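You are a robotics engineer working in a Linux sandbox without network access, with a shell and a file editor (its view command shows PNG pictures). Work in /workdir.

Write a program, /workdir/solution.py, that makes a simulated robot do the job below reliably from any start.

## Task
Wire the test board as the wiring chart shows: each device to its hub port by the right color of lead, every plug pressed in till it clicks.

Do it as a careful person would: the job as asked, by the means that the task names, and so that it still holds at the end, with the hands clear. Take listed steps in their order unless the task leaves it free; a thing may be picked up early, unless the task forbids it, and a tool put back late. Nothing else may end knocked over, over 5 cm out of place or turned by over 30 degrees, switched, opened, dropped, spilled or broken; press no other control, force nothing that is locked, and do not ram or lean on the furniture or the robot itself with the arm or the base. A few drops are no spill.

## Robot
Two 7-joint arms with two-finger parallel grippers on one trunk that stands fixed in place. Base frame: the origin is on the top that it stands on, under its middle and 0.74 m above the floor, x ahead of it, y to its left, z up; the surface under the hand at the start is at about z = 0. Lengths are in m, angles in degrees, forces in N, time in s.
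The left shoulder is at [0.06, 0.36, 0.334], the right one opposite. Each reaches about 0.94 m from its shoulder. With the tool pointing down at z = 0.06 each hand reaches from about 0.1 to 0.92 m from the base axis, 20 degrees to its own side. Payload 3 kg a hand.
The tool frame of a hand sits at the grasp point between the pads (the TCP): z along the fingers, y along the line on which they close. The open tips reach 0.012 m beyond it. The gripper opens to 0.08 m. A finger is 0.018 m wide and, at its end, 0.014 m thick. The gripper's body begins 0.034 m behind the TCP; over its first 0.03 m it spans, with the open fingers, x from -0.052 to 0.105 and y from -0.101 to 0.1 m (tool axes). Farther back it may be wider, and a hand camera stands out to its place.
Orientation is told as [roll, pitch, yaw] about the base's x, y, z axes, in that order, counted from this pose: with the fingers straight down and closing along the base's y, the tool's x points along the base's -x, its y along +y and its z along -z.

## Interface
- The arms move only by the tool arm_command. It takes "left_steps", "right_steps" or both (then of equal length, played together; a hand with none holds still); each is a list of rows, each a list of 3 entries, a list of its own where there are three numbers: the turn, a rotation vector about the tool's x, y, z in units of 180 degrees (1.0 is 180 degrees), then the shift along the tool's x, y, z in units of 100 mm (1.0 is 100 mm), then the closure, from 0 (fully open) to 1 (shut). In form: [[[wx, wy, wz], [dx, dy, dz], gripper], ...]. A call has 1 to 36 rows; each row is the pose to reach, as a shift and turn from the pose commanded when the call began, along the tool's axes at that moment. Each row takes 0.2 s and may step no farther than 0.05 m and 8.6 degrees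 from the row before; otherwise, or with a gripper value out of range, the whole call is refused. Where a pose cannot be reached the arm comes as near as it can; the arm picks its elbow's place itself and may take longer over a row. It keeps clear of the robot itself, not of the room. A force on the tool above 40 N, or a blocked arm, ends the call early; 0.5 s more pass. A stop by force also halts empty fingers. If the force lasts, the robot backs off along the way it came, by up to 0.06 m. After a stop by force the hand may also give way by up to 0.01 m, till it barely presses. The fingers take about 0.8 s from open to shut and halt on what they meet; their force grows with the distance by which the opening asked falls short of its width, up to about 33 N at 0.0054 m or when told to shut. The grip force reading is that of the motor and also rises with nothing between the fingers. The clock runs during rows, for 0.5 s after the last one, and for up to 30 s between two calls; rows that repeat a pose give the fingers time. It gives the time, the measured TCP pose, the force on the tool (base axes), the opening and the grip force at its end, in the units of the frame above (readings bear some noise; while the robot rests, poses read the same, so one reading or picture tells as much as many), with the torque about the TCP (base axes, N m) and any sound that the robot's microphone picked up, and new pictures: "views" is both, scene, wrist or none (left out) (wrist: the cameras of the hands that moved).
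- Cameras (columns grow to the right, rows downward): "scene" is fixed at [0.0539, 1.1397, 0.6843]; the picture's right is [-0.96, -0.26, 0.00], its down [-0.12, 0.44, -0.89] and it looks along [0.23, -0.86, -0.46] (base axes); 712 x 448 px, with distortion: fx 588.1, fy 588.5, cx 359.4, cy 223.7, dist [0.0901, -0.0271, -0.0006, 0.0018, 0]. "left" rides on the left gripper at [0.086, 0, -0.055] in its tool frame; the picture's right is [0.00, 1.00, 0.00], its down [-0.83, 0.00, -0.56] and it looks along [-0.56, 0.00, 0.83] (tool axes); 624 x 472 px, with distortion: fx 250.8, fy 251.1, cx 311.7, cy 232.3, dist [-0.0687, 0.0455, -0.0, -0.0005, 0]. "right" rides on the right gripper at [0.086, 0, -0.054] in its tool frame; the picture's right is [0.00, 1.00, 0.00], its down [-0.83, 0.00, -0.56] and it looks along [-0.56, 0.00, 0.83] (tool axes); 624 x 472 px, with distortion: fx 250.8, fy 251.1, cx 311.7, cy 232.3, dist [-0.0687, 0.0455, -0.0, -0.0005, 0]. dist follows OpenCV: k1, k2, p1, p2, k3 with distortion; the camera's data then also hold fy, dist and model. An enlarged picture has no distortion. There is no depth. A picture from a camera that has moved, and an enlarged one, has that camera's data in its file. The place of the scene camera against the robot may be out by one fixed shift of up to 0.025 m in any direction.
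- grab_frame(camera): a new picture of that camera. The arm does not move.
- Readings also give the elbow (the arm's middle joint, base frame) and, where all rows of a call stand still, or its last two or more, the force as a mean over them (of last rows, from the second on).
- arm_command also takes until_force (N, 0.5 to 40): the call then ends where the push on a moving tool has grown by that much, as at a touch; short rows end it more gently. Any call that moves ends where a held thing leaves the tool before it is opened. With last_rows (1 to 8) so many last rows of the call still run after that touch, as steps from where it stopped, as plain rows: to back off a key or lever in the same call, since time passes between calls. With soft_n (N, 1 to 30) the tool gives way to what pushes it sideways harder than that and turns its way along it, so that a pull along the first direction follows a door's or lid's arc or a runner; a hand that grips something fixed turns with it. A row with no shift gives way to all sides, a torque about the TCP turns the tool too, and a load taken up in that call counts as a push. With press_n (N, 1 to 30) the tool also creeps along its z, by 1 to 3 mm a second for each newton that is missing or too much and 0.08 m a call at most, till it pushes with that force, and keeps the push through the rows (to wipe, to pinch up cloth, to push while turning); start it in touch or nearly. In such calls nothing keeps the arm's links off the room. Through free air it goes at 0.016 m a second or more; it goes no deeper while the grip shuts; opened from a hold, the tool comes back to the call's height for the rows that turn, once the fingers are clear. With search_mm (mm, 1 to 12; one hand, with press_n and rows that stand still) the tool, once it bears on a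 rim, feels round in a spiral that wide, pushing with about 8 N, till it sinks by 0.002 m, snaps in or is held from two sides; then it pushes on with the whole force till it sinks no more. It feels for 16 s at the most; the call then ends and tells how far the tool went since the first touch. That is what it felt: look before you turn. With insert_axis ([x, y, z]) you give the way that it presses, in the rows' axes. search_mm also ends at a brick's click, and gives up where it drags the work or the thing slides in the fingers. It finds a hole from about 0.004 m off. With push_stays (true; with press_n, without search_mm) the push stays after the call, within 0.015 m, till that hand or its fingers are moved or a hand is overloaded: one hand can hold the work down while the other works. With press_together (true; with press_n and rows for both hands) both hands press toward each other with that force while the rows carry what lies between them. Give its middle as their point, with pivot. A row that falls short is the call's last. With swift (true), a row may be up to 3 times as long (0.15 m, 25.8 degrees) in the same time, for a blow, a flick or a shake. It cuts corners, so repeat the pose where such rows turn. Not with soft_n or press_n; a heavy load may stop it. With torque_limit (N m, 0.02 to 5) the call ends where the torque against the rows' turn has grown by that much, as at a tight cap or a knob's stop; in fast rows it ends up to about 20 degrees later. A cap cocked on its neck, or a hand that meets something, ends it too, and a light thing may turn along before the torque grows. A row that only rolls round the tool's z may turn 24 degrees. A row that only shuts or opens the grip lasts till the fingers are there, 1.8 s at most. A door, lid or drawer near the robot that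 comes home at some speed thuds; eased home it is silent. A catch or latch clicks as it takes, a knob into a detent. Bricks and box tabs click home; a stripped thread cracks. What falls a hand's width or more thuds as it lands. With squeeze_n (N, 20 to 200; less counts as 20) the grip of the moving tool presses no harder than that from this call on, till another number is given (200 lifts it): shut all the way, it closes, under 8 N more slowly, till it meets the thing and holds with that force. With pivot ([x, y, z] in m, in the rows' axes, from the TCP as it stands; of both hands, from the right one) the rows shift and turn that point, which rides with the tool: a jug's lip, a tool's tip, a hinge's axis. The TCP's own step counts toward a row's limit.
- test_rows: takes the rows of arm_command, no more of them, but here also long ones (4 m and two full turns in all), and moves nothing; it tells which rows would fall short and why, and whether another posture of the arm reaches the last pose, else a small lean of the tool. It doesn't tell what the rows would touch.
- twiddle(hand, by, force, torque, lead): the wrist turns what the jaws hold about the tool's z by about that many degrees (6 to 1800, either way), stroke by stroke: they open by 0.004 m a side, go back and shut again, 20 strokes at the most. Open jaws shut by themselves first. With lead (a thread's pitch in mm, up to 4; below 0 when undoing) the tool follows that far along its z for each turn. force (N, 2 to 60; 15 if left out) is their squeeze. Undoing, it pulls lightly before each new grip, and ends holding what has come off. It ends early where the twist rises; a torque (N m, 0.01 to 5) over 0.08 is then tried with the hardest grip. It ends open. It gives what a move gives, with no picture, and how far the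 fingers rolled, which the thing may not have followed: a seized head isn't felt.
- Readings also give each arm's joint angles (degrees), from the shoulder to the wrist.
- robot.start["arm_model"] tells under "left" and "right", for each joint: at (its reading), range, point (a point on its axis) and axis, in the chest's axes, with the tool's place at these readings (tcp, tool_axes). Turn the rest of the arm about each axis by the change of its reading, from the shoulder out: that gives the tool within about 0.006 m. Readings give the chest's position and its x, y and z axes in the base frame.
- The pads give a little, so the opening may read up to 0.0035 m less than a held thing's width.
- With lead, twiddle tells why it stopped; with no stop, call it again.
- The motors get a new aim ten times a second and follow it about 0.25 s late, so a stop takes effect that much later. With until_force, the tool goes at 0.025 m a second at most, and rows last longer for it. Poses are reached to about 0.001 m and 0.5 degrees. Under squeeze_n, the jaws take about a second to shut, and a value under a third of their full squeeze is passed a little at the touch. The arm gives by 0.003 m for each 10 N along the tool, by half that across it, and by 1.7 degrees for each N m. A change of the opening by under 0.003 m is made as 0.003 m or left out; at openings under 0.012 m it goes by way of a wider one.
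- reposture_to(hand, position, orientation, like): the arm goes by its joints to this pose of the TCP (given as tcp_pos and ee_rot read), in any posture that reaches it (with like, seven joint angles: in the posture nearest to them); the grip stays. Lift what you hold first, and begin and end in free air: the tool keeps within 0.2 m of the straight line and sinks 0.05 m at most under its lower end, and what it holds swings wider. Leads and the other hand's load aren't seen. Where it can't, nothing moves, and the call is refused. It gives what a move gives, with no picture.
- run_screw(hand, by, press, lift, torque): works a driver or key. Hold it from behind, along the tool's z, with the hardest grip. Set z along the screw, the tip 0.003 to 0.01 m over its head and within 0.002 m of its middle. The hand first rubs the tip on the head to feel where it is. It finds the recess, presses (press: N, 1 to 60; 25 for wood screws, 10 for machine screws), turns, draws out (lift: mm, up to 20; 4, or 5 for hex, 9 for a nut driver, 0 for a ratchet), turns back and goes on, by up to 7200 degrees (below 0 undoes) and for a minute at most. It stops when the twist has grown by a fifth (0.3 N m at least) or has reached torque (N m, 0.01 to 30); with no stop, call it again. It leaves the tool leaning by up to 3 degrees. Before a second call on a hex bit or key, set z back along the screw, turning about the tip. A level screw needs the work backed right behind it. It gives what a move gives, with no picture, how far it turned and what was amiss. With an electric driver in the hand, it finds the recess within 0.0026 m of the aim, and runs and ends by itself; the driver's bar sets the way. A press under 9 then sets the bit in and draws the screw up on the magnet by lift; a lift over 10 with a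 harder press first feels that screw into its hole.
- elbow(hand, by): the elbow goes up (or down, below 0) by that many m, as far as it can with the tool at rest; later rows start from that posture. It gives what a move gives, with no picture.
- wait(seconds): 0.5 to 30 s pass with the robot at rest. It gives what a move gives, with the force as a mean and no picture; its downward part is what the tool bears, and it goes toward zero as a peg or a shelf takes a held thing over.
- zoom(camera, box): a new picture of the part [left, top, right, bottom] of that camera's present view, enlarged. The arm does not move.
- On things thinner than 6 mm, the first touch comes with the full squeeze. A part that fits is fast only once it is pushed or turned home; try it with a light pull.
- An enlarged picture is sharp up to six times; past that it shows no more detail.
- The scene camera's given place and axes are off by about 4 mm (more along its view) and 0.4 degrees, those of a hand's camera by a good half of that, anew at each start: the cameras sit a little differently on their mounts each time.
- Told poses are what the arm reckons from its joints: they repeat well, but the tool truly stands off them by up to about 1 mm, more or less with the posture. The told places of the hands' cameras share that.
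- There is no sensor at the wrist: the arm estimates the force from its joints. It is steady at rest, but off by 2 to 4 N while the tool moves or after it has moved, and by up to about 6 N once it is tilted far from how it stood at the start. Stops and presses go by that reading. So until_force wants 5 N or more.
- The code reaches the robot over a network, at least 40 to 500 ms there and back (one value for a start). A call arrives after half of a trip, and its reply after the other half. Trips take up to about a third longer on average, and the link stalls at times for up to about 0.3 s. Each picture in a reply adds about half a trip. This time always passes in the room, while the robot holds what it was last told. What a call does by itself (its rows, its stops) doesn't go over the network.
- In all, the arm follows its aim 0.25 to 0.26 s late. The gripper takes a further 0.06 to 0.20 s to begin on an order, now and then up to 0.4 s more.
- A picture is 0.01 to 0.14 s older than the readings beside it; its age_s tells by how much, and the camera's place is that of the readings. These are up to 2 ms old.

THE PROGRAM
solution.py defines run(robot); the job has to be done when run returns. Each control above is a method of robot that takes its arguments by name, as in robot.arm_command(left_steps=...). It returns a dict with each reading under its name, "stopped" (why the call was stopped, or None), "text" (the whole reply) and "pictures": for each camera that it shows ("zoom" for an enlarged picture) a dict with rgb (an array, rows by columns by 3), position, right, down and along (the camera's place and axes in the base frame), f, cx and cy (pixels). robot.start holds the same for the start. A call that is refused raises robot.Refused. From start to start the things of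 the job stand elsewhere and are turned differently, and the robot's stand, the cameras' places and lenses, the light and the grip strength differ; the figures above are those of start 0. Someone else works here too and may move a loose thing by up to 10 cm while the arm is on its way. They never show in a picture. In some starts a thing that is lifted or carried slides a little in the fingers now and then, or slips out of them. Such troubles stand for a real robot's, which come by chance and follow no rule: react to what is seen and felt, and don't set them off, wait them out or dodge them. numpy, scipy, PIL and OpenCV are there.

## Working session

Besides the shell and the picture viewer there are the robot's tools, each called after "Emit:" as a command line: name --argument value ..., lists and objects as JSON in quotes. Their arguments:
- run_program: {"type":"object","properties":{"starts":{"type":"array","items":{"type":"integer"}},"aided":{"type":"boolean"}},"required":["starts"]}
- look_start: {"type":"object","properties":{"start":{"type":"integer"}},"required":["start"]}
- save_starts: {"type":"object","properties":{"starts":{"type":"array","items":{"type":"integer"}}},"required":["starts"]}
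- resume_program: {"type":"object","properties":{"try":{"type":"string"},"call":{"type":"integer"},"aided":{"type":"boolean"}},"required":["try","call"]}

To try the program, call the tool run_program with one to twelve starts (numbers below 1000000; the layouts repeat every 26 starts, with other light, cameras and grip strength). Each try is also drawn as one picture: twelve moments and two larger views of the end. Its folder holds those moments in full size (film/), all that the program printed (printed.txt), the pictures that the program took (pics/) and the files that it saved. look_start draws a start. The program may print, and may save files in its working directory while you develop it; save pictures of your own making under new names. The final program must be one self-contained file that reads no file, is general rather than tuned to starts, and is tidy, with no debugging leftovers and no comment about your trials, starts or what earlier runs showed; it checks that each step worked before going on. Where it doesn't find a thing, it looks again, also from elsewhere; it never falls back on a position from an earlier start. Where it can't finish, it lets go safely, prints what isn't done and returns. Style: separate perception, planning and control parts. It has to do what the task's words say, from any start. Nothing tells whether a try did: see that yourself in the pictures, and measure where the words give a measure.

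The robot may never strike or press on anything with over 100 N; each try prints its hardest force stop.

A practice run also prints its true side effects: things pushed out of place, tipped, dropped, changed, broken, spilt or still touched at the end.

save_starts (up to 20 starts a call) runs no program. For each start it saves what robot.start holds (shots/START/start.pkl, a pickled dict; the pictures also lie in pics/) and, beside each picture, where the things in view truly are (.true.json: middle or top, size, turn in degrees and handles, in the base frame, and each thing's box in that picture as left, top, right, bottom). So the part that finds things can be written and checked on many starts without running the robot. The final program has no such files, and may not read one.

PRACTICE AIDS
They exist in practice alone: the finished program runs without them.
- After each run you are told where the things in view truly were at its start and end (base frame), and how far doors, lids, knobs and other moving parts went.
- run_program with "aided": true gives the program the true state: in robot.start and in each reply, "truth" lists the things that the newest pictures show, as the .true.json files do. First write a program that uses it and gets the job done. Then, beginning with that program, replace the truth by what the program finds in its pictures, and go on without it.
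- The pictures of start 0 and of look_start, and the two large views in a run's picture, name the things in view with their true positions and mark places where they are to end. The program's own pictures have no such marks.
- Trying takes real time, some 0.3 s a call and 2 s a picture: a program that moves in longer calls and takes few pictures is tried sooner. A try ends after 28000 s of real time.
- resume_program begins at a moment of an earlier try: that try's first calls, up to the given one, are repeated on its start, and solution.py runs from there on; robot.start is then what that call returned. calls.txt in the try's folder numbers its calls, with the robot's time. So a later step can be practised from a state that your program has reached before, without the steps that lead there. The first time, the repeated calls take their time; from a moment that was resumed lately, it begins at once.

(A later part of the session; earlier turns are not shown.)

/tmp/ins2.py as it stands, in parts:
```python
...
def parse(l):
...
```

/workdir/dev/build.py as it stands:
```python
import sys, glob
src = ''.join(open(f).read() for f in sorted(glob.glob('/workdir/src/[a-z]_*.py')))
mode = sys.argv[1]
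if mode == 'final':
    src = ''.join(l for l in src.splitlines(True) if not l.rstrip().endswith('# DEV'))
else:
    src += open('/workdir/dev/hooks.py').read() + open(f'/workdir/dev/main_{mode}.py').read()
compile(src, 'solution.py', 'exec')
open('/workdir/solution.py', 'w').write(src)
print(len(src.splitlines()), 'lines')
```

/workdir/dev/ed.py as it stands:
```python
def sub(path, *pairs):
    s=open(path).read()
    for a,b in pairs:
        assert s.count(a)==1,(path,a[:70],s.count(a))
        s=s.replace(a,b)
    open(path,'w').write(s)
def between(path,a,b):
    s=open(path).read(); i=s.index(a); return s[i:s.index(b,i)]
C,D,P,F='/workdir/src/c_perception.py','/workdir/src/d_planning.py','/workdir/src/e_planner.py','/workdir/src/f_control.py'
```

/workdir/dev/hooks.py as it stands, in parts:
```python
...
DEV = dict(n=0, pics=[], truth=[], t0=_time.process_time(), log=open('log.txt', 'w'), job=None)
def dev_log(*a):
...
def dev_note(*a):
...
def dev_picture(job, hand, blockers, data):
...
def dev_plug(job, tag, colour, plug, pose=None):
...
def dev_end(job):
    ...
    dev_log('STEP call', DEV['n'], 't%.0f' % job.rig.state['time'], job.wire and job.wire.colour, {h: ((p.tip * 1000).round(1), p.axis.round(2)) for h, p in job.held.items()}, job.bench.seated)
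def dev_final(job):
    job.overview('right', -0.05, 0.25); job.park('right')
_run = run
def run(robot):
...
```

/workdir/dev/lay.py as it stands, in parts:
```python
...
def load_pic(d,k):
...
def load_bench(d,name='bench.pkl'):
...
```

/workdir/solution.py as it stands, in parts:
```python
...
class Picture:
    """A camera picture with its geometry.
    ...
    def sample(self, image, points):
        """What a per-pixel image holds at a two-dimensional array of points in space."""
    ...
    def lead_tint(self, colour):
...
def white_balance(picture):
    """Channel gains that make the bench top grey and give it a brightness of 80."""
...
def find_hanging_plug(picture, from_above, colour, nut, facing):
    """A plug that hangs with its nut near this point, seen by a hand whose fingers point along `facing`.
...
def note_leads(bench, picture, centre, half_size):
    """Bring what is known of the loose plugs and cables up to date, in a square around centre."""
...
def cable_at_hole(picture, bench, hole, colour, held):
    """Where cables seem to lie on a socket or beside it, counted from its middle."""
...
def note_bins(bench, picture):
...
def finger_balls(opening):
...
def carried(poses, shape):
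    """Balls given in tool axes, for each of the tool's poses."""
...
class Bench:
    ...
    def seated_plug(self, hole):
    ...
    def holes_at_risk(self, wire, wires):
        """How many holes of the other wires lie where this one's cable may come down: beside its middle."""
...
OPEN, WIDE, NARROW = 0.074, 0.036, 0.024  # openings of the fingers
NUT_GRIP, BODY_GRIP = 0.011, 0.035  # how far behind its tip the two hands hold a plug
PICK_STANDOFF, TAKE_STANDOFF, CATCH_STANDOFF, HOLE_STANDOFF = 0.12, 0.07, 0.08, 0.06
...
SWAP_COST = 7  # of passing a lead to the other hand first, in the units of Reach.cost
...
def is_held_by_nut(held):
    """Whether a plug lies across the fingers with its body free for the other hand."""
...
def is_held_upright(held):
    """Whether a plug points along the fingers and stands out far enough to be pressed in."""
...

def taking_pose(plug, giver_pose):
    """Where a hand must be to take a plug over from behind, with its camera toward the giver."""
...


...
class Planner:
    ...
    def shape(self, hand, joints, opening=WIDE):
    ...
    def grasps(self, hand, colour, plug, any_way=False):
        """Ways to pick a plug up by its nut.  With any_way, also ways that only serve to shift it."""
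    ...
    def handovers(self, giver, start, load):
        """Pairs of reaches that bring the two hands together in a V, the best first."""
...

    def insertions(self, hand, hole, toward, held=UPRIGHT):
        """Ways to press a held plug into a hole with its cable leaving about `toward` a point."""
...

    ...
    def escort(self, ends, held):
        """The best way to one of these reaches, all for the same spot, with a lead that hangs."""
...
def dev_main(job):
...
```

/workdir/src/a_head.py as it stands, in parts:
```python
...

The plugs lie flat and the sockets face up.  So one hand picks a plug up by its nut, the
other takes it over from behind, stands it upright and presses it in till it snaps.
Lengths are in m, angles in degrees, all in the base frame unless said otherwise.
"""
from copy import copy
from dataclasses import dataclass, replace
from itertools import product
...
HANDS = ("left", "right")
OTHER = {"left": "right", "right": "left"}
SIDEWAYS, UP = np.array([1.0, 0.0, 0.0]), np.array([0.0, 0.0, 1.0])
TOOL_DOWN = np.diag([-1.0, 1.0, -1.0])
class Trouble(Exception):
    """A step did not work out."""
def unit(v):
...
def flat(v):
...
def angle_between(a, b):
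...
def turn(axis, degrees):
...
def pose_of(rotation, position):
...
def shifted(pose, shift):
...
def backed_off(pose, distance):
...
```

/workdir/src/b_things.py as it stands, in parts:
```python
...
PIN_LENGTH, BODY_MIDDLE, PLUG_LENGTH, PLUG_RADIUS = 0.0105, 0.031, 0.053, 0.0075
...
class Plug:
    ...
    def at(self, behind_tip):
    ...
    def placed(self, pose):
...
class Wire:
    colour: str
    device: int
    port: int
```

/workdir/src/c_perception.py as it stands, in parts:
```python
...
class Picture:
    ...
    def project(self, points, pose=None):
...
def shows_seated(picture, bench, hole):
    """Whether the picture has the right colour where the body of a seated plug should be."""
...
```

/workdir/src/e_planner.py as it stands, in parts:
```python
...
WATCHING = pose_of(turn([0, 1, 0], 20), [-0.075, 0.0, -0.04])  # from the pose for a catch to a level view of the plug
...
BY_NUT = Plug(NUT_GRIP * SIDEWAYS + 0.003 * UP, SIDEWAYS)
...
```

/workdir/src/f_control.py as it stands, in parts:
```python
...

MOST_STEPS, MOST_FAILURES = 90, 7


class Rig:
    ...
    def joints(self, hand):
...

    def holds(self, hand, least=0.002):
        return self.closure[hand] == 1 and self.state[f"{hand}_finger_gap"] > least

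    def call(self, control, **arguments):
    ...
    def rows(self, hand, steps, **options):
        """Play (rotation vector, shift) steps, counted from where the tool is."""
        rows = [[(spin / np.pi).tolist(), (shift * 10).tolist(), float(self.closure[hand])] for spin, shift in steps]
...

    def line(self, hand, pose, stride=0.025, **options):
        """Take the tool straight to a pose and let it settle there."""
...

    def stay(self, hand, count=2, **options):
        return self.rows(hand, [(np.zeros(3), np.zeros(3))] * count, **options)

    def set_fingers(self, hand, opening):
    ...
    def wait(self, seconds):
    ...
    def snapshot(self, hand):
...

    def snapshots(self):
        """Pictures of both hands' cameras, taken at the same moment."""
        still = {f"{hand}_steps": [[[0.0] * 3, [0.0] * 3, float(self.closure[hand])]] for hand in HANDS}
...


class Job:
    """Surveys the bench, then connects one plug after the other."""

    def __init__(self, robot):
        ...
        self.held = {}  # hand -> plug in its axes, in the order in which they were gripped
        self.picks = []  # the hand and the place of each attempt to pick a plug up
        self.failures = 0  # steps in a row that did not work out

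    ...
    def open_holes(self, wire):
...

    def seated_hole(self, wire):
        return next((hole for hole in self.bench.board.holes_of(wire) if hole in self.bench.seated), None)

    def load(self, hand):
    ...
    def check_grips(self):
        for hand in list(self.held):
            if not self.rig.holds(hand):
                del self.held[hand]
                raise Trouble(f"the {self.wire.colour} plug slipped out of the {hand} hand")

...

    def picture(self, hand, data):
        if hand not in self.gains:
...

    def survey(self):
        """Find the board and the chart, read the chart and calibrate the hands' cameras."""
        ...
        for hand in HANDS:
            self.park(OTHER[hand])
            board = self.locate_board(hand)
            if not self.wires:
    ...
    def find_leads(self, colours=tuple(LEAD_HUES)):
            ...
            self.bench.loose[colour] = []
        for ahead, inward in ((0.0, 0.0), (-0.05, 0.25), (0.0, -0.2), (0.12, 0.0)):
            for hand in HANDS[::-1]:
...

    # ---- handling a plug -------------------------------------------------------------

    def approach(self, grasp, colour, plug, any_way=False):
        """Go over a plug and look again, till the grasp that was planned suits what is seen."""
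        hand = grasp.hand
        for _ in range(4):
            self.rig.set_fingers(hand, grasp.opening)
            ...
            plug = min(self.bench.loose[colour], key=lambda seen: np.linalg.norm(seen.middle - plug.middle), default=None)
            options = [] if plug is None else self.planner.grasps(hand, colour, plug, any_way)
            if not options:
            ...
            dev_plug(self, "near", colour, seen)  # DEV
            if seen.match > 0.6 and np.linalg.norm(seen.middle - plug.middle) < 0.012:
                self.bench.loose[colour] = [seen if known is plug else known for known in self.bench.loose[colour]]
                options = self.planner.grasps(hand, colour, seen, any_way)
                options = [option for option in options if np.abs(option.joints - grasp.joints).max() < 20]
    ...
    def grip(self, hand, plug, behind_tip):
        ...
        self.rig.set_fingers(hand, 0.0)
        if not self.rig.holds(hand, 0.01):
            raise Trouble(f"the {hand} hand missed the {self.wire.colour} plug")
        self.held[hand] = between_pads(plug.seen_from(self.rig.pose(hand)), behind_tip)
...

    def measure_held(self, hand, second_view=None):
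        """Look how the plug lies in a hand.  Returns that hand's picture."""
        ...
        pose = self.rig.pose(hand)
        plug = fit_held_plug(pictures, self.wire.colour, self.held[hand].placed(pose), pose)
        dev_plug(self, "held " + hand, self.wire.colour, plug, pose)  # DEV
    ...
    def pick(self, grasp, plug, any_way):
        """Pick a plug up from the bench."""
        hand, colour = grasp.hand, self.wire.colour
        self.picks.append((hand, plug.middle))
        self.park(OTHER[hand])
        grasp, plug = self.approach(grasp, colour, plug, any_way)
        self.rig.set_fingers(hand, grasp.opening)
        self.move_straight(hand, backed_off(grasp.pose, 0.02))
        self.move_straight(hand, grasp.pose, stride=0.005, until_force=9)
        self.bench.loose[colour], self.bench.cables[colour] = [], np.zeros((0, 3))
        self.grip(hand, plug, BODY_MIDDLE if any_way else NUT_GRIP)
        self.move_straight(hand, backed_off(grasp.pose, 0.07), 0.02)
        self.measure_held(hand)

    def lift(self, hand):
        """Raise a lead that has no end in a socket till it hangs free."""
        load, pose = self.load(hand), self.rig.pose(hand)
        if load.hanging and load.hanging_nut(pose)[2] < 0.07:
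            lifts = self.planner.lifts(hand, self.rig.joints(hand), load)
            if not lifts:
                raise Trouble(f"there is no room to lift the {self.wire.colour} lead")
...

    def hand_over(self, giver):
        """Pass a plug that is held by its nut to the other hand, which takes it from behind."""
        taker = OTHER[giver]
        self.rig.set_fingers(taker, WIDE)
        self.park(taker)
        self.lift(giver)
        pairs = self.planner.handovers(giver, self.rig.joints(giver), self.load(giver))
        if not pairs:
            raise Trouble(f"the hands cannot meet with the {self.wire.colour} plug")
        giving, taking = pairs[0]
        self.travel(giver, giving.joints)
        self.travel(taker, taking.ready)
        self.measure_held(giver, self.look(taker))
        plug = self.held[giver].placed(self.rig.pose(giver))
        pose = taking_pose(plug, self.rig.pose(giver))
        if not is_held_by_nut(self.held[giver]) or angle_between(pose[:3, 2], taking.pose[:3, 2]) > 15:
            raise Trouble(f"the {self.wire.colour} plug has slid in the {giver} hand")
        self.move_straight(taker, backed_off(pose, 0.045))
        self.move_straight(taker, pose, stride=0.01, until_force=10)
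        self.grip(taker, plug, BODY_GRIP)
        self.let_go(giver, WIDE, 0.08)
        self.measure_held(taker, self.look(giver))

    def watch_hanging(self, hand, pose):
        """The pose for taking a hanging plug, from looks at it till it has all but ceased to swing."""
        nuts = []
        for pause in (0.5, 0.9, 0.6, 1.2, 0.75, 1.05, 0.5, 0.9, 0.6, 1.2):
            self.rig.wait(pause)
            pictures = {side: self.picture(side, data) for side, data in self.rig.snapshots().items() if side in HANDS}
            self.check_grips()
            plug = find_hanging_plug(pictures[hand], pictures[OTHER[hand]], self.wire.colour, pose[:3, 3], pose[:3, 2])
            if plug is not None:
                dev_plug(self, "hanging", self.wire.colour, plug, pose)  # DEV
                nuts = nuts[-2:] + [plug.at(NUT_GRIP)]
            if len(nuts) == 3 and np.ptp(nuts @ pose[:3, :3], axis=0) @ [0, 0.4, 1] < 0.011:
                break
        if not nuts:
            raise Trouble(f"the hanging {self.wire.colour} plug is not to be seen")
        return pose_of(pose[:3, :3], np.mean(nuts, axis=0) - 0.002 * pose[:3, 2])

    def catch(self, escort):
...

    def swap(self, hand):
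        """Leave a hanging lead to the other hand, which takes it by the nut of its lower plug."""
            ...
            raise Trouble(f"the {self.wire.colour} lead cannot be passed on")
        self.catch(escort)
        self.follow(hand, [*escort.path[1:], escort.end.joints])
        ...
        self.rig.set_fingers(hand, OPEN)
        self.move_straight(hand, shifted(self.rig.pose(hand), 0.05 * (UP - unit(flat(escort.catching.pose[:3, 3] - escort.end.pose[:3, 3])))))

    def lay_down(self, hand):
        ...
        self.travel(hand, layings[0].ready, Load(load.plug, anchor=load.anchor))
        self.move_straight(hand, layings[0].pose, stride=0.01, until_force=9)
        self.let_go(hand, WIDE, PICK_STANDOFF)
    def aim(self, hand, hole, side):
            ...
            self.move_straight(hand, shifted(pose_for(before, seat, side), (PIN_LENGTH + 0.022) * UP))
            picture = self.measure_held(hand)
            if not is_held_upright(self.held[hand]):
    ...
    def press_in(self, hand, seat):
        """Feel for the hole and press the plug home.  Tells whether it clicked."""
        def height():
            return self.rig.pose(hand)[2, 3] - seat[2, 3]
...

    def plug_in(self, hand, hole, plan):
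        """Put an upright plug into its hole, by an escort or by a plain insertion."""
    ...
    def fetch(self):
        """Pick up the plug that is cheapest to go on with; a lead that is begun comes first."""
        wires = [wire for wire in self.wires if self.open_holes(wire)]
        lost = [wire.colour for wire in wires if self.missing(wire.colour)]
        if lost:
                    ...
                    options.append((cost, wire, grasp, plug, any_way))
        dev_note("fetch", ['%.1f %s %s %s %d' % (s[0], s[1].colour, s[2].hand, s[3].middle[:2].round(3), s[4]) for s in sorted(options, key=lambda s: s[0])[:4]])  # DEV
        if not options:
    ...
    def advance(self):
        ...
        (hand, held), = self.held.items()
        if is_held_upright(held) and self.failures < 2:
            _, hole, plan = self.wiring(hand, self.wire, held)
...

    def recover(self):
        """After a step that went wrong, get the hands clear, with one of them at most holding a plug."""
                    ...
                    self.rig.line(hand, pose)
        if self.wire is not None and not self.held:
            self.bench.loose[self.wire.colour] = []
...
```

```bash
cd /workdir && grep -h "pressed" runs/028_*/log.txt | awk '{print $2, $5, $6}' | sort | uniq -c | sort -k2 -n | awk '{printf "%s; ", $0}' | tr -s ' '; echo; grep -n -B8 -A3 "pressed.*\] *$" runs/028_start5/log.txt | cut -c1-210 | head -50
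```

```text
 1 -0.0042 31.1] snap; 1 -0.004 33.3] snap; 1 -0.0038 27.8] snap; 1 -0.0037 29.0] snap; 1 -0.0036 33.0] ; 1 -0.0034 35.9] ; 1 -0.0034 39.1] snap; 1 -0.0032 31.2] ; 1 -0.0031 29.3] ; 1 -0.0028 30.6] snap; 1 -0.0028 34.5] ; 1 -0.0021 25.3] snap; 1 -0.002 3.0] snap; 1 -0.002 30.1] snap; 1 -0.0018 30.6] snap; 1 -0.0017 30.1] snap; 1 -0.0017 32.5] ; 1 -0.0016 12.4] snap; 1 -0.0016 35.2] snap; 1 -0.0012 35.5] ; 1 -0.0012 8.7] snap; 1 -0.0011 11.2] snap; 1 -0.001 13.1] snap; 1 -0.0009 12.0] snap; 1 -0.0009 12.3] snap; 1 -0.0009 9.8] snap; 1 -0.0008 12.1] snap; 1 -0.0008 13.9] snap; 1 -0.0008 14.5] snap; 1 -0.0008 34.2] snap; 1 -0.0007 12.4] snap; 1 -0.0007 13.3] snap; 1 -0.0007 13.5] snap; 1 -0.0007 13.9] snap; 1 -0.0007 14.0] snap; 1 -0.0006 12.6] snap; 1 -0.0006 15.8] snap; 1 -0.0006 16.0] snap; 1 -0.0006 17.1] snap; 1 -0.0005 11.4] snap; 1 -0.0005 12.3] snap; 1 -0.0005 13.2] snap; 1 -0.0005 9.8] snap; 1 -0.0004 10.5] snap; 1 -0.0004 13.2] snap; 1 -0.0004 13.9] snap; 1 -0.0004 14.2] snap; 1 -0.0004 16.3] snap; 1 -0.0004 21.8] snap; 1 -0.0003 15.5] snap; 1 -0.0003 15.8] snap; 1 -0.0003 16.4] snap; 1 -0.0003 9.6] snap; 2 -0.0003 15.0] snap; 1 -0.0002 12.9] snap; 1 -0.0002 14.0] snap; 1 -0.0002 15.0] snap; 1 -0.0002 16.2] snap; 1 -0.0002 8.8] snap; 1 -0.0001 10.9] snap; 1 -0.0001 14.9] snap; 1 -0.0001 15.8] snap; 1 -0.0001 40.0] ; 1 -0.0 16.2] snap; 1 -0.0 3.9] ; 1 0.0 11.9] snap; 1 0.0 13.9] snap; 1 0.0 15.9] snap; 1 0.0 17.2] snap; 1 0.0001 10.9] snap; 1 0.0001 13.1] snap; 1 0.0001 15.6] snap; 1 0.0001 17.3] snap; 1 0.0001 18.6] snap; 1 0.0002 15.2] snap; 1 0.0002 16.7] snap; 1 0.0002 17.8] snap; 1 0.0002 18.5] snap; 1 0.0002 19.8] snap; 1 0.0002 7.7] snap; 1 0.0003 14.5] snap; 1 0.0003 15.1] snap; 1 0.0003 18.3] snap; 1 0.0003 20.4] ; 1 0.0003 9.8] snap; 1 0.0004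 13.5] snap; 1 0.0004 20.9] snap; 1 0.0005 13.1] snap; 1 0.0005 13.3] snap; 1 0.0005 14.4] snap; 1 0.0005 20.2] ; 1 0.0005 7.5] snap; 1 0.0006 20.5] snap; 1 0.0007 11.5] snap; 1 0.0007 12.7] snap; 1 0.0007 15.5] ; 1 0.0007 17.6] snap; 1 0.0008 16.8] ; 1 0.001 20.5] ; 1 0.001 6.2] ; 1 0.0011 20.6] snap; 1 0.0014 12.3] snap; 1 0.0014 20.7] ; 1 0.0018 18.9] ; 1 0.0018 7.0] ; 1 0.0019 18.4] ; 1 0.0019 19.9] ; 1 0.0019 7.3] ; 1 0.0021 5.6] ; 1 0.0021 8.4] ; 1 0.0022 12.7] ; 1 0.0023 21.7] ; 1 0.0023 24.2] ; 1 0.0023 7.9] ; 1 0.0024 7.2] ; 1 0.0025 14.4] ; 1 0.0026 14.3] ; 1 0.0026 20.6] ; 1 0.0028 13.4] ; 1 0.0028 18.4] ; 1 0.0028 20.3] ; 1 0.0029 16.5] ; 1 0.0029 19.9] ; 1 0.0029 20.1] ; 1 0.003 23.6] ; 1 0.003 24.8] ; 1 0.0031 18.9] ; 1 0.0031 22.0] ; 1 0.0032 18.4] ; 1 0.0033 21.0] ; 1 0.0034 12.7] ; 1 0.0036 23.4] ; 
274-259 t554 arm r [0.3224, 0.0627, 0.0721] [56, 21, 2, 135, 5, 28, -142] F [0.1, -0.3, 1.3] gap 0.0141 {'until_force': 10}  
275-260 t555 arm r [0.3316, 0.0796, 0.0763] [55, 22, 3, 131, 5, 30, -142] F [0.0, 0.0, 0.2] gap 0.0141   
276-261 t556 arm r [0.3323, 0.0804, 0.0751] [56, 23, 2, 131, 4, 30, -141] F [-0.4, -0.4, 0.1] gap 0.0141   
277-262 t558 arm r [0.3322, 0.0802, 0.0704] [56, 23, 2, 131, 4, 30, -141] F [-0.4, -0.6, 2.5] gap 0.0141 {'until_force': 6} stopped in row 3 (right hand): the force on the tool changed stopped in row 3 (right h
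278-    touch 0.0099
279-263 t564 arm r [0.3356, 0.0819, 0.0646] [55, 25, 3, 130, 4, 30, -141] F [-0.7, -1.5, 2.0] gap 0.0141 {'press_n': 15, 'search_mm': 5} stopped in row 3 (right hand): it sank and bears again, or i the right to
280-    searched 0.0041 [0.0038 0.0018 0.0041]
281-264 t565 arm r [0.3377, 0.0825, 0.0635] [54, 25, 3, 129, 4, 30, -141] F [-1.2, -5.5, 24.8] gap 0.0141   
282:    pressed 0.003 [-1.2, -5.5, 24.8] 
283-265 t567 arm r [0.3395, 0.0826, 0.0577] [54, 26, 3, 129, 3, 29, -140] F [0.6, -9.3, 34.5] gap 0.0141   
284:    pressed -0.0028 [0.6, -9.3, 34.5] 
285-266 t568 arm r [0.3356, 0.0819, 0.0674] [54, 24, 4, 130, 3, 30, -140] F [1.4, -0.7, -0.5] gap 0.0141   
286-267 t570 arm r [0.34, 0.0823, 0.0828] [54, 22, 4, 130, 3, 32, -140] F [-0.2, -0.5, 0.4] gap 0.0141   
287-268 t571 arm r [0.3316, 0.08, 0.0928] [54, 20, 4, 131, 3, 32, -140] F [0.2, -1.6, 1.4] gap 0.0141   
--
292-    held right yellow m0.78 tip [-2.7  0.2 31.8] axis [0.016 0.009 1.   ] err [-0.8 -0.1 -1.4] tilt 9/1.0
293-    cable 155 0.0092
294-274 t585 arm r [0.3349, 0.0805, 0.0711] [55, 23, 2, 133, 0, 25, -137] F [-1.1, -0.3, 1.4] gap 0.0141   
295-275 t586 arm r [0.3347, 0.0807, 0.0643] [55, 24, 3, 133, 0, 24, -137] F [-0.1, -0.4, 1.0] gap 0.0141 {'until_force': 6} stopped in row 4 (right hand): the force on the tool changed stopped in row 4 (right h
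296-    touch 0.009
297-276 t590 arm r [0.3372, 0.0815, 0.059] [55, 25, 3, 132, -1, 24, -136] F [-0.8, -0.8, 1.9] gap 0.0141 {'press_n': 15, 'search_mm': 5} stopped in row 3 (right hand): it sank and bears again, or i the right to
298-    searched 0.0037 [0.0028 0.0006 0.0037]
299-277 t592 arm r [0.3377, 0.0819, 0.0584] [54, 25, 3, 132, -1, 24, -137] F [-3.5, -7.3, 22.0] gap 0.0141   
300:    pressed 0.0031 [-3.5, -7.3, 22.0] 
301-278 t594 arm r [0.3408, 0.0826, 0.0576] [54, 25, 3, 131, -2, 24, -136] F [0.5, -1.9, 7.9] gap 0.0141  stopped in row 6 (right hand): the force on the tool passed  stops so far: 1, the hardest at 41 N stoppe
302:    pressed 0.0023 [0.5, -1.9, 7.9] 
303-279 t596 arm r [0.3406, 0.0827, 0.0794] [53, 22, 4, 132, -2, 26, -136] F [0.2, 0.9, 0.3] gap 0.0141   stops so far: 1, the hardest at 41 N
304-280 t597 arm r [0.3405, 0.0826, 0.0834] [53, 22, 4, 132, -1, 27, -136] F [-1.1, -0.4, -0.1] gap 0.0141   stops so far: 1, the hardest at 41 N
305-281 t598 arm r [0.3345, 0.0806, 0.0871] [54, 20, 4, 133, -1, 27, -136] F [0.2, -0.6, 0.9] gap 0.0141   stops so far: 1, the hardest at 41 N
--
308-284 t601 arm r [0.3357, 0.0813, 0.0859] [55, 20, 3, 134, -4, 24, -134] F [0.1, 0.2, 0.5] gap 0.0141   stops so far: 1, the hardest at 41 N
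309-    pic 57 right call 286
310-    held right yellow m0.80 tip [-6.5  0.1 29.2] axis [-0.059  0.012  0.998] err [-2.   0.3 -2. ] tilt 11/1.9
311-    cable 120 0.0114
312-287 t605 arm r [0.3357, 0.0817, 0.0684] [56, 23, 2, 134, -6, 20, -131] F [0.5, -0.6, 1.9] gap 0.0141   stops so far: 1, the hardest at 41 N
313-288 t607 arm r [0.3384, 0.0818, 0.0598] [57, 24, 1, 134, -8, 19, -130] F [2.0, 2.9, 2.6] gap 0.0141 {'until_force': 6} stopped in row 6 (right hand): the force on the tool changed stops so far: 1, the harde
314-    touch 0.0067
315-289 t609 arm r [0.3383, 0.0818, 0.0554] [57, 25, 1, 134, -8, 18, -130] F [1.4, -4.9, 21.7] gap 0.0141   stops so far: 1, the hardest at 41 N
316:    pressed 0.0023 [1.4, -4.9, 21.7] 
317-290 t611 arm r [0.3395, 0.0822, 0.0555] [56, 25, 1, 134, -8, 18, -130] F [0.3, -2.4, 7.2] gap 0.0141  stopped in row 5 (right hand): the force on the tool passed  stops so far: 2, the hardest at 43 N stoppe
318:    pressed 0.0024 [0.3, -2.4, 7.2] 
319-291 t612 arm r [0.3396, 0.0822, 0.0778] [56, 22, 2, 134, -8, 21, -130] F [-0.2, 0.5, 0.6] gap 0.0141   stops so far: 2, the hardest at 43 N
320-292 t613 arm r [0.3358, 0.081, 0.0856] [55, 20, 3, 135, -7, 22, -131] F [0.0, 0.7, 0.1] gap 0.0141   stops so far: 2, the hardest at 43 N
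321-    pic 58 right call 294
322-    held right yellow m0.84 tip [-9.5  0.3 27.7] axis [-0.135  0.011  0.991] err [-2.9 -0.4 -2.3] tilt 11/4.4
323-    cable 152 0.0106
324-295 t617 arm r [0.3364, 0.0817, 0.0687] [60, 23, -2, 136, -14, 16, -124] F [0.4, 1.0, -0.2] gap 0.0141   stops so far: 2, the hardest at 43 N
325-296 t619 arm r [0.3382, 0.082, 0.0586] [61, 24, -3, 136, -15, 14, -122] F [-0.7, -0.5, 3.8] gap 0.0141 {'until_force': 6} stopped in row 6 (right hand): the force on the tool changed stops so far: 2, the ha
326-    touch 0.0063
327-297 t621 arm r [0.338, 0.0817, 0.0537] [61, 25, -3, 135, -16, 14, -122] F [1.4, -6.7, 20.7] gap 0.0141   stops so far: 2, the hardest at 43 N
```

```bash
cd /workdir && cp src/f_control.py /tmp/f_control_old.py && cat > /tmp/e1.py <<'EOF'
exec(open('/workdir/dev/ed.py').read())
sub('/workdir/src/a_head.py',
 (between('/workdir/src/a_head.py','The plugs lie flat','Lengths are in m'),
  '''The plugs lie flat and the sockets face up.  So one hand picks a plug up by its nut, and the
other takes it over from behind and stands it upright.  The first hand then catches the lead's
other plug, which hangs below, and minds it while the upright one is pressed in till it clicks.
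That second plug is handed over and pressed in the same way.

'''),
 ('from copy import copy\n','from contextlib import suppress\nfrom copy import copy\n'))
sub('/workdir/src/b_things.py',('    port: int\n','    port: int\n    effort: int = 0  # grows with each step spent on it, and faster with failed ones\n'))
sub(P,('def taking_pose(','''def has_free_nut(held):
    """Whether a plug stands out far enough from the fingers for the other hand to take it by its nut."""
    return angle_between(held.axis, UP) < 40 and held.tip @ held.axis > 0.028


def taking_pose('''),
 ('    def insertions(','''    def hand_backs(self, giver, taker_start, load):
        """Pairs of reaches for a handover the other way round: from an upright grip to one on the nut."""
        return [pair[::-1] for pair in self.handovers(OTHER[giver], taker_start, replace(load, plug=BY_NUT))]

    def insertions('''))
sub(F,
 ('MOST_STEPS, MOST_FAILURES = 90, 7\n','''SETBACKS = (Trouble, ValueError, IndexError, cv2.error)
MOST_EFFORT = 60  # a wire that has cost this much is given up
VIEWPOINTS = ((0.0, 0.0), (-0.05, 0.25), (0.0, -0.2), (0.12, 0.0))  # shifts of an overview, ahead and inward
'''),
 ('''    def holds(self, hand, least=0.002):
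        return self.closure[hand] == 1 and self.state[f"{hand}_finger_gap"] > least
''','''    def gap(self, hand):
        return self.state[f"{hand}_finger_gap"]

    def holds(self, hand):
        return self.closure[hand] == 1 and self.gap(hand) > 0.006

    def heard_click(self):
        return any(sound in str(self.state["heard"]) for sound in ("snap", "click"))
'''),
 ('counted from where the tool is."""','counted from where the tool was last told to be."""'),
 ('''    def stay(self''','''    def push(self, hand, shifts):
        """Move the tool's aim through shifts in the base frame; against resistance this builds up force."""
        return self.rows(hand, [(np.zeros(3), shift) for shift in np.vstack([shifts, shifts[-1]]) @ self.pose(hand)[:3, :3]])

    def stay(self'''),
 (between(F,'\n    def snapshots(self)','\n\nclass Job'),''),
 ('        self.picks = []  # the hand and the place of each attempt to pick a plug up\n',''),
 ('''    def seated_hole(self, wire):''','''    def wires_to_do(self):
        return [wire for wire in self.wires if self.open_holes(wire) and wire.effort < MOST_EFFORT]

    def wires_at_issue(self):
        return self.wires_to_do() if self.wire is None else [self.wire]

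    def seated_hole(self, wire):'''),
 (between(F,'    def picture(self, hand, data)','    def survey('),'''    def look(self, hand, pause=0.5):
        self.rig.wait(pause)
        data = self.rig.snapshot(hand)
        if hand not in self.gains:
            self.gains[hand] = white_balance(Picture(data))
        fingers = carried(self.rig.pose(hand)[None], finger_balls(self.rig.gap(hand)))[0]
        other = self.planner.shape(OTHER[hand], self.rig.joints(OTHER[hand]))[0]
        blockers = np.vstack([fingers, other] + [arm.foot for arm in self.planner.arms.values()])
        dev_picture(self, hand, blockers, data)  # DEV
        return Picture(data, self.gains[hand], self.mounts[hand], blockers)

    def overview(self, hand, ahead, inward):
        """A picture of one half of the bench."""
        side = 1 if hand == "left" else -1
        self.park(OTHER[hand])
        return self.go_and_look(hand, pose_of(turn([0, 1, 0], 15) @ TOOL_DOWN, [0.38 + ahead, side * (0.27 - inward), 0.42]))

'''),
 ('''            self.park(OTHER[hand])
            board = self.locate_board(hand)''','''            board = self.locate_board(hand)'''),
 (between(F,'        for ahead, inward in ((0.0, 0.0), (-0.05, 0.25)','    # ---- handling a plug'),'''        for ahead, inward in np.roll(VIEWPOINTS, -self.failures, axis=0):
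            for hand in HANDS[::-1]:
                picture = self.overview(hand, ahead, inward)
                note_bins(self.bench, picture)
                note_leads(self.bench, picture, self.rig.pose(hand)[:3, 3], 0.33)
            if not any(self.missing(colour) for colour in colours):
                return

    def inspect(self):
        """Look whether each plug still stands in its hole; one that does not counts as loose again."""
        unseen = list(self.bench.seated)
        for (ahead, inward), hand in product(VIEWPOINTS[1::-1], HANDS):
            if unseen:
                picture = self.overview(hand, ahead, inward)
                unseen = [hole for hole in unseen if not shows_seated(picture, self.bench, hole)]
        for hole in unseen:
            print(f"Setback: a {self.bench.seated.pop(hole)} plug is no longer in its hole")

'''),
 ('''    def approach(self, grasp, colour, plug, any_way=False):''','''    def approach(self, grasp, plug, any_way):'''),
 ('''        hand = grasp.hand
        for _ in range(4):''','''        hand, colour = grasp.hand, self.wire.colour
        self.park(OTHER[hand])
        for _ in range(4):'''),
 ('self.planner.grasps(hand, colour, plug, any_way)','self.planner.grasps(hand, plug, any_way)'),
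 ('self.planner.grasps(hand, colour, seen, any_way)','self.planner.grasps(hand, seen, any_way)'),
 ('if seen.match > 0.6 and np.linalg.norm(seen.middle - plug.middle) < 0.012:','if seen.match > 0.55 + 8 * np.linalg.norm(seen.middle - plug.middle):'),
 ('''        if not self.rig.holds(hand, 0.01):
            raise Trouble(f"the {hand} hand missed''','''        if not self.rig.holds(hand):
            raise Trouble(f"the {hand} hand missed'''),
 ('second_view=None):','second_view=None, trusted=False):'),
 ('self.held[hand].placed(pose), pose)','self.held[hand].placed(pose), pose, trusted)'),
 (between(F,'        hand, colour = grasp.hand, self.wire.colour\n        self.picks','    def lift('),'''        hand, colour = grasp.hand, self.wire.colour
        try:
            grasp, plug = self.approach(grasp, plug, any_way)
        finally:
            self.bench.attempts.append(grasp)
        self.rig.set_fingers(hand, grasp.opening)
        self.move_straight(hand, backed_off(grasp.pose, 0.02))
        self.move_straight(hand, grasp.pose, stride=0.005, until_force=9)
        self.bench.loose[colour], self.bench.cables[colour] = [], np.zeros((0, 3))
        self.grip(hand, plug, BODY_MIDDLE if any_way else NUT_GRIP)
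        self.move_straight(hand, backed_off(grasp.pose, 0.012), 0.02)
        if self.rig.gap(hand) > 2 * PLUG_RADIUS + 0.0015:
            self.let_go(hand, grasp.opening, PICK_STANDOFF)
            raise Trouble(f"the {hand} hand took hold of more than the {colour} plug")
        self.move_straight(hand, backed_off(grasp.pose, 0.07), 0.02)
        self.measure_held(hand)

'''),
 (between(F,'    def hand_over(','    def swap('),'''    def hand_over(self, giver):
        """Pass a plug to the other hand: from a grip on its nut to one from behind, or the other way round."""
        taker, by_nut = OTHER[giver], is_held_by_nut(self.held[giver])
        self.rig.set_fingers(taker, WIDE)
        self.park(taker)
        self.lift(giver)
        if by_nut:
            pairs = self.planner.handovers(giver, self.rig.joints(giver), self.load(giver))
        else:
            pairs = self.planner.hand_backs(giver, self.rig.joints(taker), self.load(giver))
        if not pairs:
            raise Trouble(f"the hands cannot meet with the {self.wire.colour} plug")
        giving, taking = pairs[0]
        self.travel(giver, giving.joints)
        self.travel(taker, taking.ready)
        self.measure_held(giver, self.look(taker))
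        is_ready, pose_to_take = (is_held_by_nut, taking_pose) if by_nut else (has_free_nut, nut_pose)
        plug = self.held[giver].placed(self.rig.pose(giver))
        pose = pose_to_take(plug, self.rig.pose(giver))
        if not is_ready(self.held[giver]) or angle_between(pose[:3, 2], taking.pose[:3, 2]) > 15:
            raise Trouble(f"the {self.wire.colour} plug has slid in the {giver} hand")
        self.move_straight(taker, backed_off(pose, 0.045))
        self.move_straight(taker, pose, stride=0.01, until_force=10)
        self.grip(taker, plug, BODY_GRIP if by_nut else NUT_GRIP)
        self.let_go(giver, WIDE, 0.08)
        self.measure_held(taker, self.look(giver))

    def watch_hanging(self, hand, pose):
        """The pose for taking a hanging plug, from looks at it till it has all but ceased to swing."""
        nuts = []
        for pause in (0.5, 0.9, 0.6, 1.2, 0.75, 1.05, 0.5, 0.9, 0.6, 1.2):
            plug = find_hanging_plug(self.look(hand, pause), self.wire.colour, pose[:3, 3], pose[:3, 2])
            self.check_grips()
            if plug is not None:
                dev_plug(self, "hanging", self.wire.colour, plug, pose)  # DEV
                nuts = nuts[-2:] + [plug.at(NUT_GRIP)]
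            if len(nuts) == 3 and np.ptp(nuts @ pose[:3, :3], axis=0) @ [0, 0.4, 1] < 0.011:
                break
        if not nuts:
            raise Trouble(f"the hanging {self.wire.colour} plug is not to be seen")
        return pose_of(pose[:3, :3], np.mean(nuts, axis=0))

    def catch(self, escort):
        """Hold the lead out, and take its hanging plug by the nut with the other hand."""
        hand, holder, pose = escort.catching.hand, escort.end.hand, escort.catching.pose
        self.rig.set_fingers(hand, OPEN)
        self.park(hand)
        self.lift(holder)
        self.travel(holder, escort.path[0])
        self.travel(hand, escort.catching.ready)
        for calming in (12, 6, 10):
            self.rig.wait(calming)
            pose = self.watch_hanging(hand, pose)
            self.move_straight(hand, pose, stride=0.015)
            self.rig.set_fingers(hand, 0.0)
            if abs(self.rig.gap(hand) - 2 * PLUG_RADIUS) < 0.002:
                self.held[hand] = BY_NUT
                return
            self.rig.set_fingers(hand, OPEN)
            self.move_straight(hand, pose @ WATCHING)
        raise Trouble(f"the {hand} hand cannot catch the hanging {self.wire.colour} plug")

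'''),
 (between(F,'    def swap(','        self.catch(escort)'),'''    def swap(self, escort):
        """Leave a hanging lead to the other hand, which takes it by the nut of its lower plug."""
        hand, away = escort.end.hand, unit(flat(escort.end.pose[:3, 3] - escort.catching.pose[:3, 3]))
'''),
 ('0.05 * (UP - unit(flat(escort.catching.pose[:3, 3] - escort.end.pose[:3, 3])))','0.05 * (UP + away)'),
 ('layings[0].pose, stride=0.01, until_force=9)','layings[0].pose, 0.02, stride=0.01, until_force=9)'),
 ('picture = self.measure_held(hand)','picture = self.measure_held(hand, trusted=True)'),
 (between(F,'        def height():','    def plug_in('),'''        def offset():
            return self.rig.pose(hand)[:3, 3] - seat[:3, 3]

        self.move_straight(hand, shifted(seat, (PIN_LENGTH + 0.005) * UP))
        self.rig.line(hand, shifted(seat, -0.002 * UP), stride=0.003, until_force=6)
        dev_note("touch", offset()[2])  # DEV
        if not self.rig.heard_click() and offset()[2] > 0.008:
            self.rig.stay(hand, 3, press_n=15, search_mm=5, insert_axis=(-seat[2, :3]).tolist())
            dev_note("searched", offset()[2], offset() @ seat[:3, :3])  # DEV
        if self.rig.heard_click() or offset()[2] > 0.008:
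            return self.rig.heard_click()
        # A pin that found the hole from far off leans between the pads: going back sets it upright.
        side = unit(flat(seat[:3, 0]))
        back = (np.clip(offset() @ side, -0.001, 0.001) - offset() @ side) * side
        pressing = back - np.outer(np.linspace(0, offset()[2] + 0.006, 5), UP)
        rocking = np.outer([0.003, 0.003, -0.003, -0.003, 0.0], side) - 0.0015 * UP
        for shifts in (pressing, rocking, rocking):
            self.rig.push(hand, shifts)
            dev_note("pressed", offset()[2], self.rig.state[hand + "_force"], self.rig.state.get("heard"))  # DEV
            if self.rig.heard_click() or self.rig.state["stopped"]:
                break
        return self.rig.heard_click()

    def insert(self, insertion, hole):
        hand = insertion.hand
        for margin in (0.0, 0.005, 0.005):
            seat, picture = self.aim(hand, hole, insertion.pose[:3, 0])
            cable = cable_at_hole(picture, self.bench, hole, self.wire.colour, self.held[hand].placed(self.rig.pose(hand)))
            dev_note("cable", len(cable), np.linalg.norm(cable, axis=1).min() if len(cable) else None)  # DEV
            if np.sum(np.linalg.norm(cable, axis=1) < PLUG_RADIUS + margin) > 5:
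                self.clear_hole(hand, hole, seat, cable)
            if self.press_in(hand, seat):
                self.bench.seated[hole] = self.wire.colour
                self.let_go(hand, NARROW, 0.1)
                return
            self.move_straight(hand, shifted(self.rig.pose(hand), 0.025 * UP), 0.02)
        raise Trouble(f"the {self.wire.colour} plug does not click in")

'''),
 (between(F,'        wires = [wire for wire in self.wires if self.open_holes(wire)]\n        lost','        dev_note("fetch"'),'''        self.wire, wires = None, self.wires_to_do()
        lost = [wire.colour for wire in wires if self.missing(wire.colour)]
        if lost:
            self.find_leads(lost)
        options = []
        for wire in wires:
            wiring = {hand: self.wiring(hand, wire)[0] for hand in HANDS}
            onward = {hand: min(wiring[OTHER[hand]], SWAP_COST + wiring[hand]) for hand in HANDS}
            extra = 2 * self.bench.holes_at_risk(wire, wires) - 20 * (self.seated_hole(wire) is not None)
            for hand, plug, any_way in product(HANDS, self.bench.loose[wire.colour], (False, True)):
                cost = extra + (SWAP_COST + onward[OTHER[hand]] if any_way else onward[hand])
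                if cost < np.inf:
                    options += [(cost + grasp.cost, wire, grasp, plug, any_way) for grasp in self.planner.grasps(hand, plug, any_way)[:1]]
'''),
 (between(F,'        if is_held_upright(held) and self.failures < 2:','    def recover('),'''        if self.failures < 2 and is_held_upright(held):
            _, hole, plan = self.wiring(hand, self.wire, held)
            if plan is not None:
                return self.plug_in(hand, hole, plan)
        if self.failures < 2 and is_held_by_nut(held):
            cost = self.wiring(OTHER[hand], self.wire)[0]
            if cost < np.inf and cost <= SWAP_COST + self.wiring(hand, self.wire)[0]:
                return self.hand_over(hand)
        if self.failures < 3 and self.load(hand).hanging and (escort := self.planner.swap(hand, held)):
            return self.swap(escort)
        if self.failures < 4 and has_free_nut(held):
            return self.hand_over(hand)
        return self.lay_down(hand)

'''),
)
s=open(F).read()
i=s.index('        if self.wire is not None and not self.held:')
s=s[:i]+'''
    def clear_hands(self):
        """Put down what is held, and take both hands out of the way as far as that goes."""
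        for hand in list(self.held):
            with suppress(*SETBACKS):
                self.lay_down(hand)
        self.held, self.failures = {}, 0
        with suppress(*SETBACKS):
            self.recover()
        for hand in sorted(HANDS, key=lambda hand: -self.rig.pose(hand)[2, 3]):
            with suppress(*SETBACKS):
                self.park(hand)

    def try_step(self):
        try:
            self.advance()
            self.failures = 0
        except SETBACKS as trouble:
            print("Setback:", trouble)
            dev_setback(trouble)  # DEV
            self.failures += 1
            with suppress(*SETBACKS):
                self.recover()
        for wire in self.wires_at_issue():
            wire.effort += 1 + self.failures
            if self.failures:
                self.bench.loose[wire.colour] = []
        if self.wire is not None and self.wire.effort >= MOST_EFFORT:
            self.clear_hands()

    def wire_up(self):
        while self.wires_to_do():
            self.try_step()
            if not self.wires_to_do():
                self.inspect()

    def report(self):
        if not self.wires:
            print("Not done: none of the leads is wired.")
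        for wire in self.wires:
            verdict = "Not done" if self.open_holes(wire) else "Done"
            print(f"{verdict}: {wire.colour} lead from device {wire.device + 1} to port {wire.port + 1}.")


def run(robot):
    job = Job(robot)
    try:
        dev_main(job)  # DEV
        job.survey()
        job.wire_up()
    except SETBACKS as trouble:
        print("Stopped:", trouble)
        dev_setback(trouble)  # DEV
    job.clear_hands()
    job.report()
    dev_end(job)  # DEV
'''
open(F,'w').write(s)
sub('/workdir/dev/hooks.py',('''def dev_final(job):
    job.overview('right', -0.05, 0.25); job.park('right')
''','''def dev_setback(trouble):
    import traceback
    dev_note('SETBACK', trouble)
    if not isinstance(trouble, Trouble): dev_log(traceback.format_exc())
'''))
EOF
python3 /tmp/e1.py && python3 dev/build.py final && python3 -m pyflakes solution.py 2>&1 | head; python3 dev/build.py full; sed -n '/    def fetch/,$p' src/f_control.py
```

```text
1949 lines
python3.13: No module named pyflakes
2033 lines
    def fetch(self):
        """Pick up the plug that is cheapest to go on with; a lead that is begun comes first."""
        self.wire, wires = None, self.wires_to_do()
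        lost = [wire.colour for wire in wires if self.missing(wire.colour)]
        if lost:
            self.find_leads(lost)
        options = []
        for wire in wires:
            wiring = {hand: self.wiring(hand, wire)[0] for hand in HANDS}
            onward = {hand: min(wiring[OTHER[hand]], SWAP_COST + wiring[hand]) for hand in HANDS}
            extra = 2 * self.bench.holes_at_risk(wire, wires) - 20 * (self.seated_hole(wire) is not None)
            for hand, plug, any_way in product(HANDS, self.bench.loose[wire.colour], (False, True)):
                cost = extra + (SWAP_COST + onward[OTHER[hand]] if any_way else onward[hand])
                if cost < np.inf:
                    options += [(cost + grasp.cost, wire, grasp, plug, any_way) for grasp in self.planner.grasps(hand, plug, any_way)[:1]]
        dev_note("fetch", ['%.1f %s %s %s %d' % (s[0], s[1].colour, s[2].hand, s[3].middle[:2].round(3), s[4]) for s in sorted(options, key=lambda s: s[0])[:4]])  # DEV
        if not options:
            raise Trouble("no plug can be picked up")
        _, self.wire, grasp, plug, any_way = min(options, key=lambda option: option[0])
        self.pick(grasp, plug, any_way)

    def advance(self):
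        """Take the next step, going by what the hands hold."""
        dev_step(self)  # DEV
        if not self.held:
            return self.fetch()
        (hand, held), = self.held.items()
        if self.failures < 2 and is_held_upright(held):
            _, hole, plan = self.wiring(hand, self.wire, held)
            if plan is not None:
                return self.plug_in(hand, hole, plan)
        if self.failures < 2 and is_held_by_nut(held):
            cost = self.wiring(OTHER[hand], self.wire)[0]
            if cost < np.inf and cost <= SWAP_COST + self.wiring(hand, self.wire)[0]:
                return self.hand_over(hand)
        if self.failures < 3 and self.load(hand).hanging and (escort := self.planner.swap(hand, held)):
            return self.swap(escort)
        if self.failures < 4 and has_free_nut(held):
            return self.hand_over(hand)
        return self.lay_down(hand)

    def recover(self):
        """After a step that went wrong, get the hands clear, with one of them at most holding a plug."""
        self.held = {hand: plug for hand, plug in self.held.items() if self.rig.holds(hand)}
        for hand in self.held:
            pose = self.rig.pose(hand)
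            if pose[2, 3] < 0.1:
                self.rig.line(hand, shifted(pose, (0.13 - pose[2, 3]) * UP))
        if len(self.held) == 2:
            holder, catcher = self.held
            pose = self.rig.pose(holder)
            self.rig.line(holder, shifted(pose, max(self.rig.pose(catcher)[2, 3] + 0.22 - pose[2, 3], 0) * UP))
            del self.held[catcher]
        for hand in HANDS:
            if hand not in self.held:
                if self.rig.closure[hand] == 1:
                    self.rig.set_fingers(hand, NARROW if self.rig.pose(hand)[2, 3] < 0.1 else WIDE)
                pose = self.planner.retreat(hand, self.rig.joints(hand), self.rig.joints(OTHER[hand]))
                if pose is not None:
                    self.rig.line(hand, pose)

    def clear_hands(self):
        """Put down what is held, and take both hands out of the way as far as that goes."""
        for hand in list(self.held):
            with suppress(*SETBACKS):
                self.lay_down(hand)
        self.held, self.failures = {}, 0
        with suppress(*SETBACKS):
            self.recover()
        for hand in sorted(HANDS, key=lambda hand: -self.rig.pose(hand)[2, 3]):
            with suppress(*SETBACKS):
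                self.park(hand)

    def try_step(self):
        try:
            self.advance()
            self.failures = 0
        except SETBACKS as trouble:
            print("Setback:", trouble)
            dev_setback(trouble)  # DEV
            self.failures += 1
            with suppress(*SETBACKS):
                self.recover()
        for wire in self.wires_at_issue():
            wire.effort += 1 + self.failures
            if self.failures:
                self.bench.loose[wire.colour] = []
        if self.wire is not None and self.wire.effort >= MOST_EFFORT:
            self.clear_hands()

    def wire_up(self):
        while self.wires_to_do():
            self.try_step()
            if not self.wires_to_do():
                self.inspect()

    def report(self):
        if not self.wires:
            print("Not done: none of the leads is wired.")
        for wire in self.wires:
            verdict = "Not done" if self.open_holes(wire) else "Done"
            print(f"{verdict}: {wire.colour} lead from device {wire.device + 1} to port {wire.port + 1}.")


def run(robot):
    job = Job(robot)
    try:
        dev_main(job)  # DEV
        job.survey()
        job.wire_up()
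    except SETBACKS as trouble:
        print("Stopped:", trouble)
        dev_setback(trouble)  # DEV
    job.clear_hands()
    job.report()
    dev_end(job)  # DEV
```

```bash
cd /workdir && cat > /tmp/e2.py <<'EOF'
exec(open('/workdir/dev/ed.py').read())
sub(F,('self.gap(hand) > 0.006','self.gap(hand) > 0.002'),
('''        if not self.rig.holds(hand):
            raise Trouble(f"the {hand} hand missed''','''        if self.rig.gap(hand) < 0.01:
            raise Trouble(f"the {hand} hand missed'''))
EOF
python3 /tmp/e2.py; python3 dev/build.py full
cat > /tmp/t.py <<'EOF'
exec(open('/workdir/dev/lay.py').read())
for s in (2,6,7,8,11):
    d='/workdir/runs/028_start%d'%s
    b,D=load_bench(d); n=len(pickle.load(open(d+'/pics.pkl','rb'))); p=load_pic(d,n-1)
    out=[]
    for h in b.seated:
        body=b.seated_plug(h).at(np.linspace(0.024,0.04,9)); out.append('%s%d:%d'%(b.seated[h][0],h,np.median(p.sample(p.lead_tint(b.seated[h]),body[None]))))
    print(s,all(shows_seated(p,b,h) for h in b.seated),out)
d='/workdir/runs/028_start5'
b,D=load_bench(d); p=load_pic(d,65); b.loose['yellow']=[]
note_leads(b,p,p.meta['pose'][:3,3],0.33); print([(q.tip,q.axis,q.match) for q in b.loose['yellow']]); print([t for t in p.meta['truth'] if 'yellow plug' in t['name']])
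EOF
python3 /tmp/t.py
python3 - <<'EOF'
import ast,sys,builtins
src=open('/workdir/solution.py').read()
t=ast.parse(src)
defined=set(dir(builtins))
for n in ast.walk(t):
    if isinstance(n,(ast.FunctionDef,ast.ClassDef)): defined.add(n.name)
    if isinstance(n,ast.Name) and isinstance(n.ctx,ast.Store): defined.add(n.id)
    if isinstance(n,ast.arg): defined.add(n.arg)
    if isinstance(n,ast.alias): defined.add((n.asname or n.name))
    if isinstance(n,ast.ExceptHandler) and n.name: defined.add(n.name)
print({n.id for n in ast.walk(t) if isinstance(n,ast.Name) and isinstance(n.ctx,ast.Load)}-defined)
attrs={n.attr for n in ast.walk(t) if isinstance(n,ast.Attribute)}|{n.id for n in ast.walk(t) if isinstance(n,ast.Name) and isinstance(n.ctx,ast.Load)}
print('unused',[n.name for n in ast.walk(t) if isinstance(n,(ast.FunctionDef,ast.ClassDef)) and n.name not in attrs])
EOF
```

```text
2033 lines
2 True ['b0:72', 'b8:104', 'p4:77', 'p10:82', 'y3:178', 'y7:145', 'r6:130', 'r1:119', 'g5:57', 'g9:63']
6 False ['g5:48', 'g9:46', 'p4:51', 'p10:66', 'b0:0', 'b8:88', 'y3:132', 'y7:106', 'r6:98', 'r1:88']
7 True ['g5:40', 'g9:42', 'b0:63', 'b8:64', 'p4:51', 'p10:56', 'y3:116', 'y7:113', 'r1:85', 'r6:95']
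8 True ['g5:42', 'g9:48', 'b0:60', 'b8:77', 'p4:57', 'p10:57', 'y3:126', 'y7:121', 'r1:97', 'r6:88']
11 False ['g5:45', 'g9:56', 'p4:0', 'p10:66', 'r1:10', 'r6:109', 'b0:49', 'b8:69', 'y3:137', 'y7:126']
[(array([0.165, 0.042, 0.008]), array([ 0.449, -0.893,  0.003]), 0.7972577454537312)]
[{'name': 'yellow plug', 'centre': [0.155, 0.066, 0.008], 'size': [0.015, 0.015, 0.053], 'yaw': -153.0, 'tilt': 90, 'foot_top_z': [-0.002, 0.017]}, {'name': 'yellow plug', 'centre': [0.26, -0.016, 0.05], 'size': [0.015, 0.015, 0.053], 'yaw': -92.0, 'tilt': 1, 'foot_top_z': [0.023, 0.076]}]
set()
unused ['pose_between', 'dev_load', '__init__', '__init__', '__init__', '__init__', '__init__', '__init__', '__init__', '__init__']
```

```bash
cd /workdir && cat > /tmp/t.py <<'EOF'
exec(open('/workdir/dev/lay.py').read())
ims=[]
for s in (6,11):
    d='/workdir/runs/028_start%d'%s
    b,D=load_bench(d); n=len(pickle.load(open(d+'/pics.pkl','rb'))); p=load_pic(d,n-1)
    c=p.project(b.board.middle).astype(int); im=np.clip(p.rgb,0,255).astype(np.uint8)[c[1]-60:c[1]+60,c[0]-130:c[0]+130]
    im=cv2.resize(im,None,fx=4,fy=4,interpolation=cv2.INTER_CUBIC)
    for h in b.seated:
        q=(p.project(b.seated_plug(h).at(0.032))-c+[130,60]+0.5)*4
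        cv2.circle(im,tuple(q.astype(int).tolist()),3,(255,255,255),1)
    ims.append(im)
cv2.imwrite('view/a.png',np.vstack(ims)[:,:,::-1])
EOF
python3 /tmp/t.py
```

```text
(no output)
```

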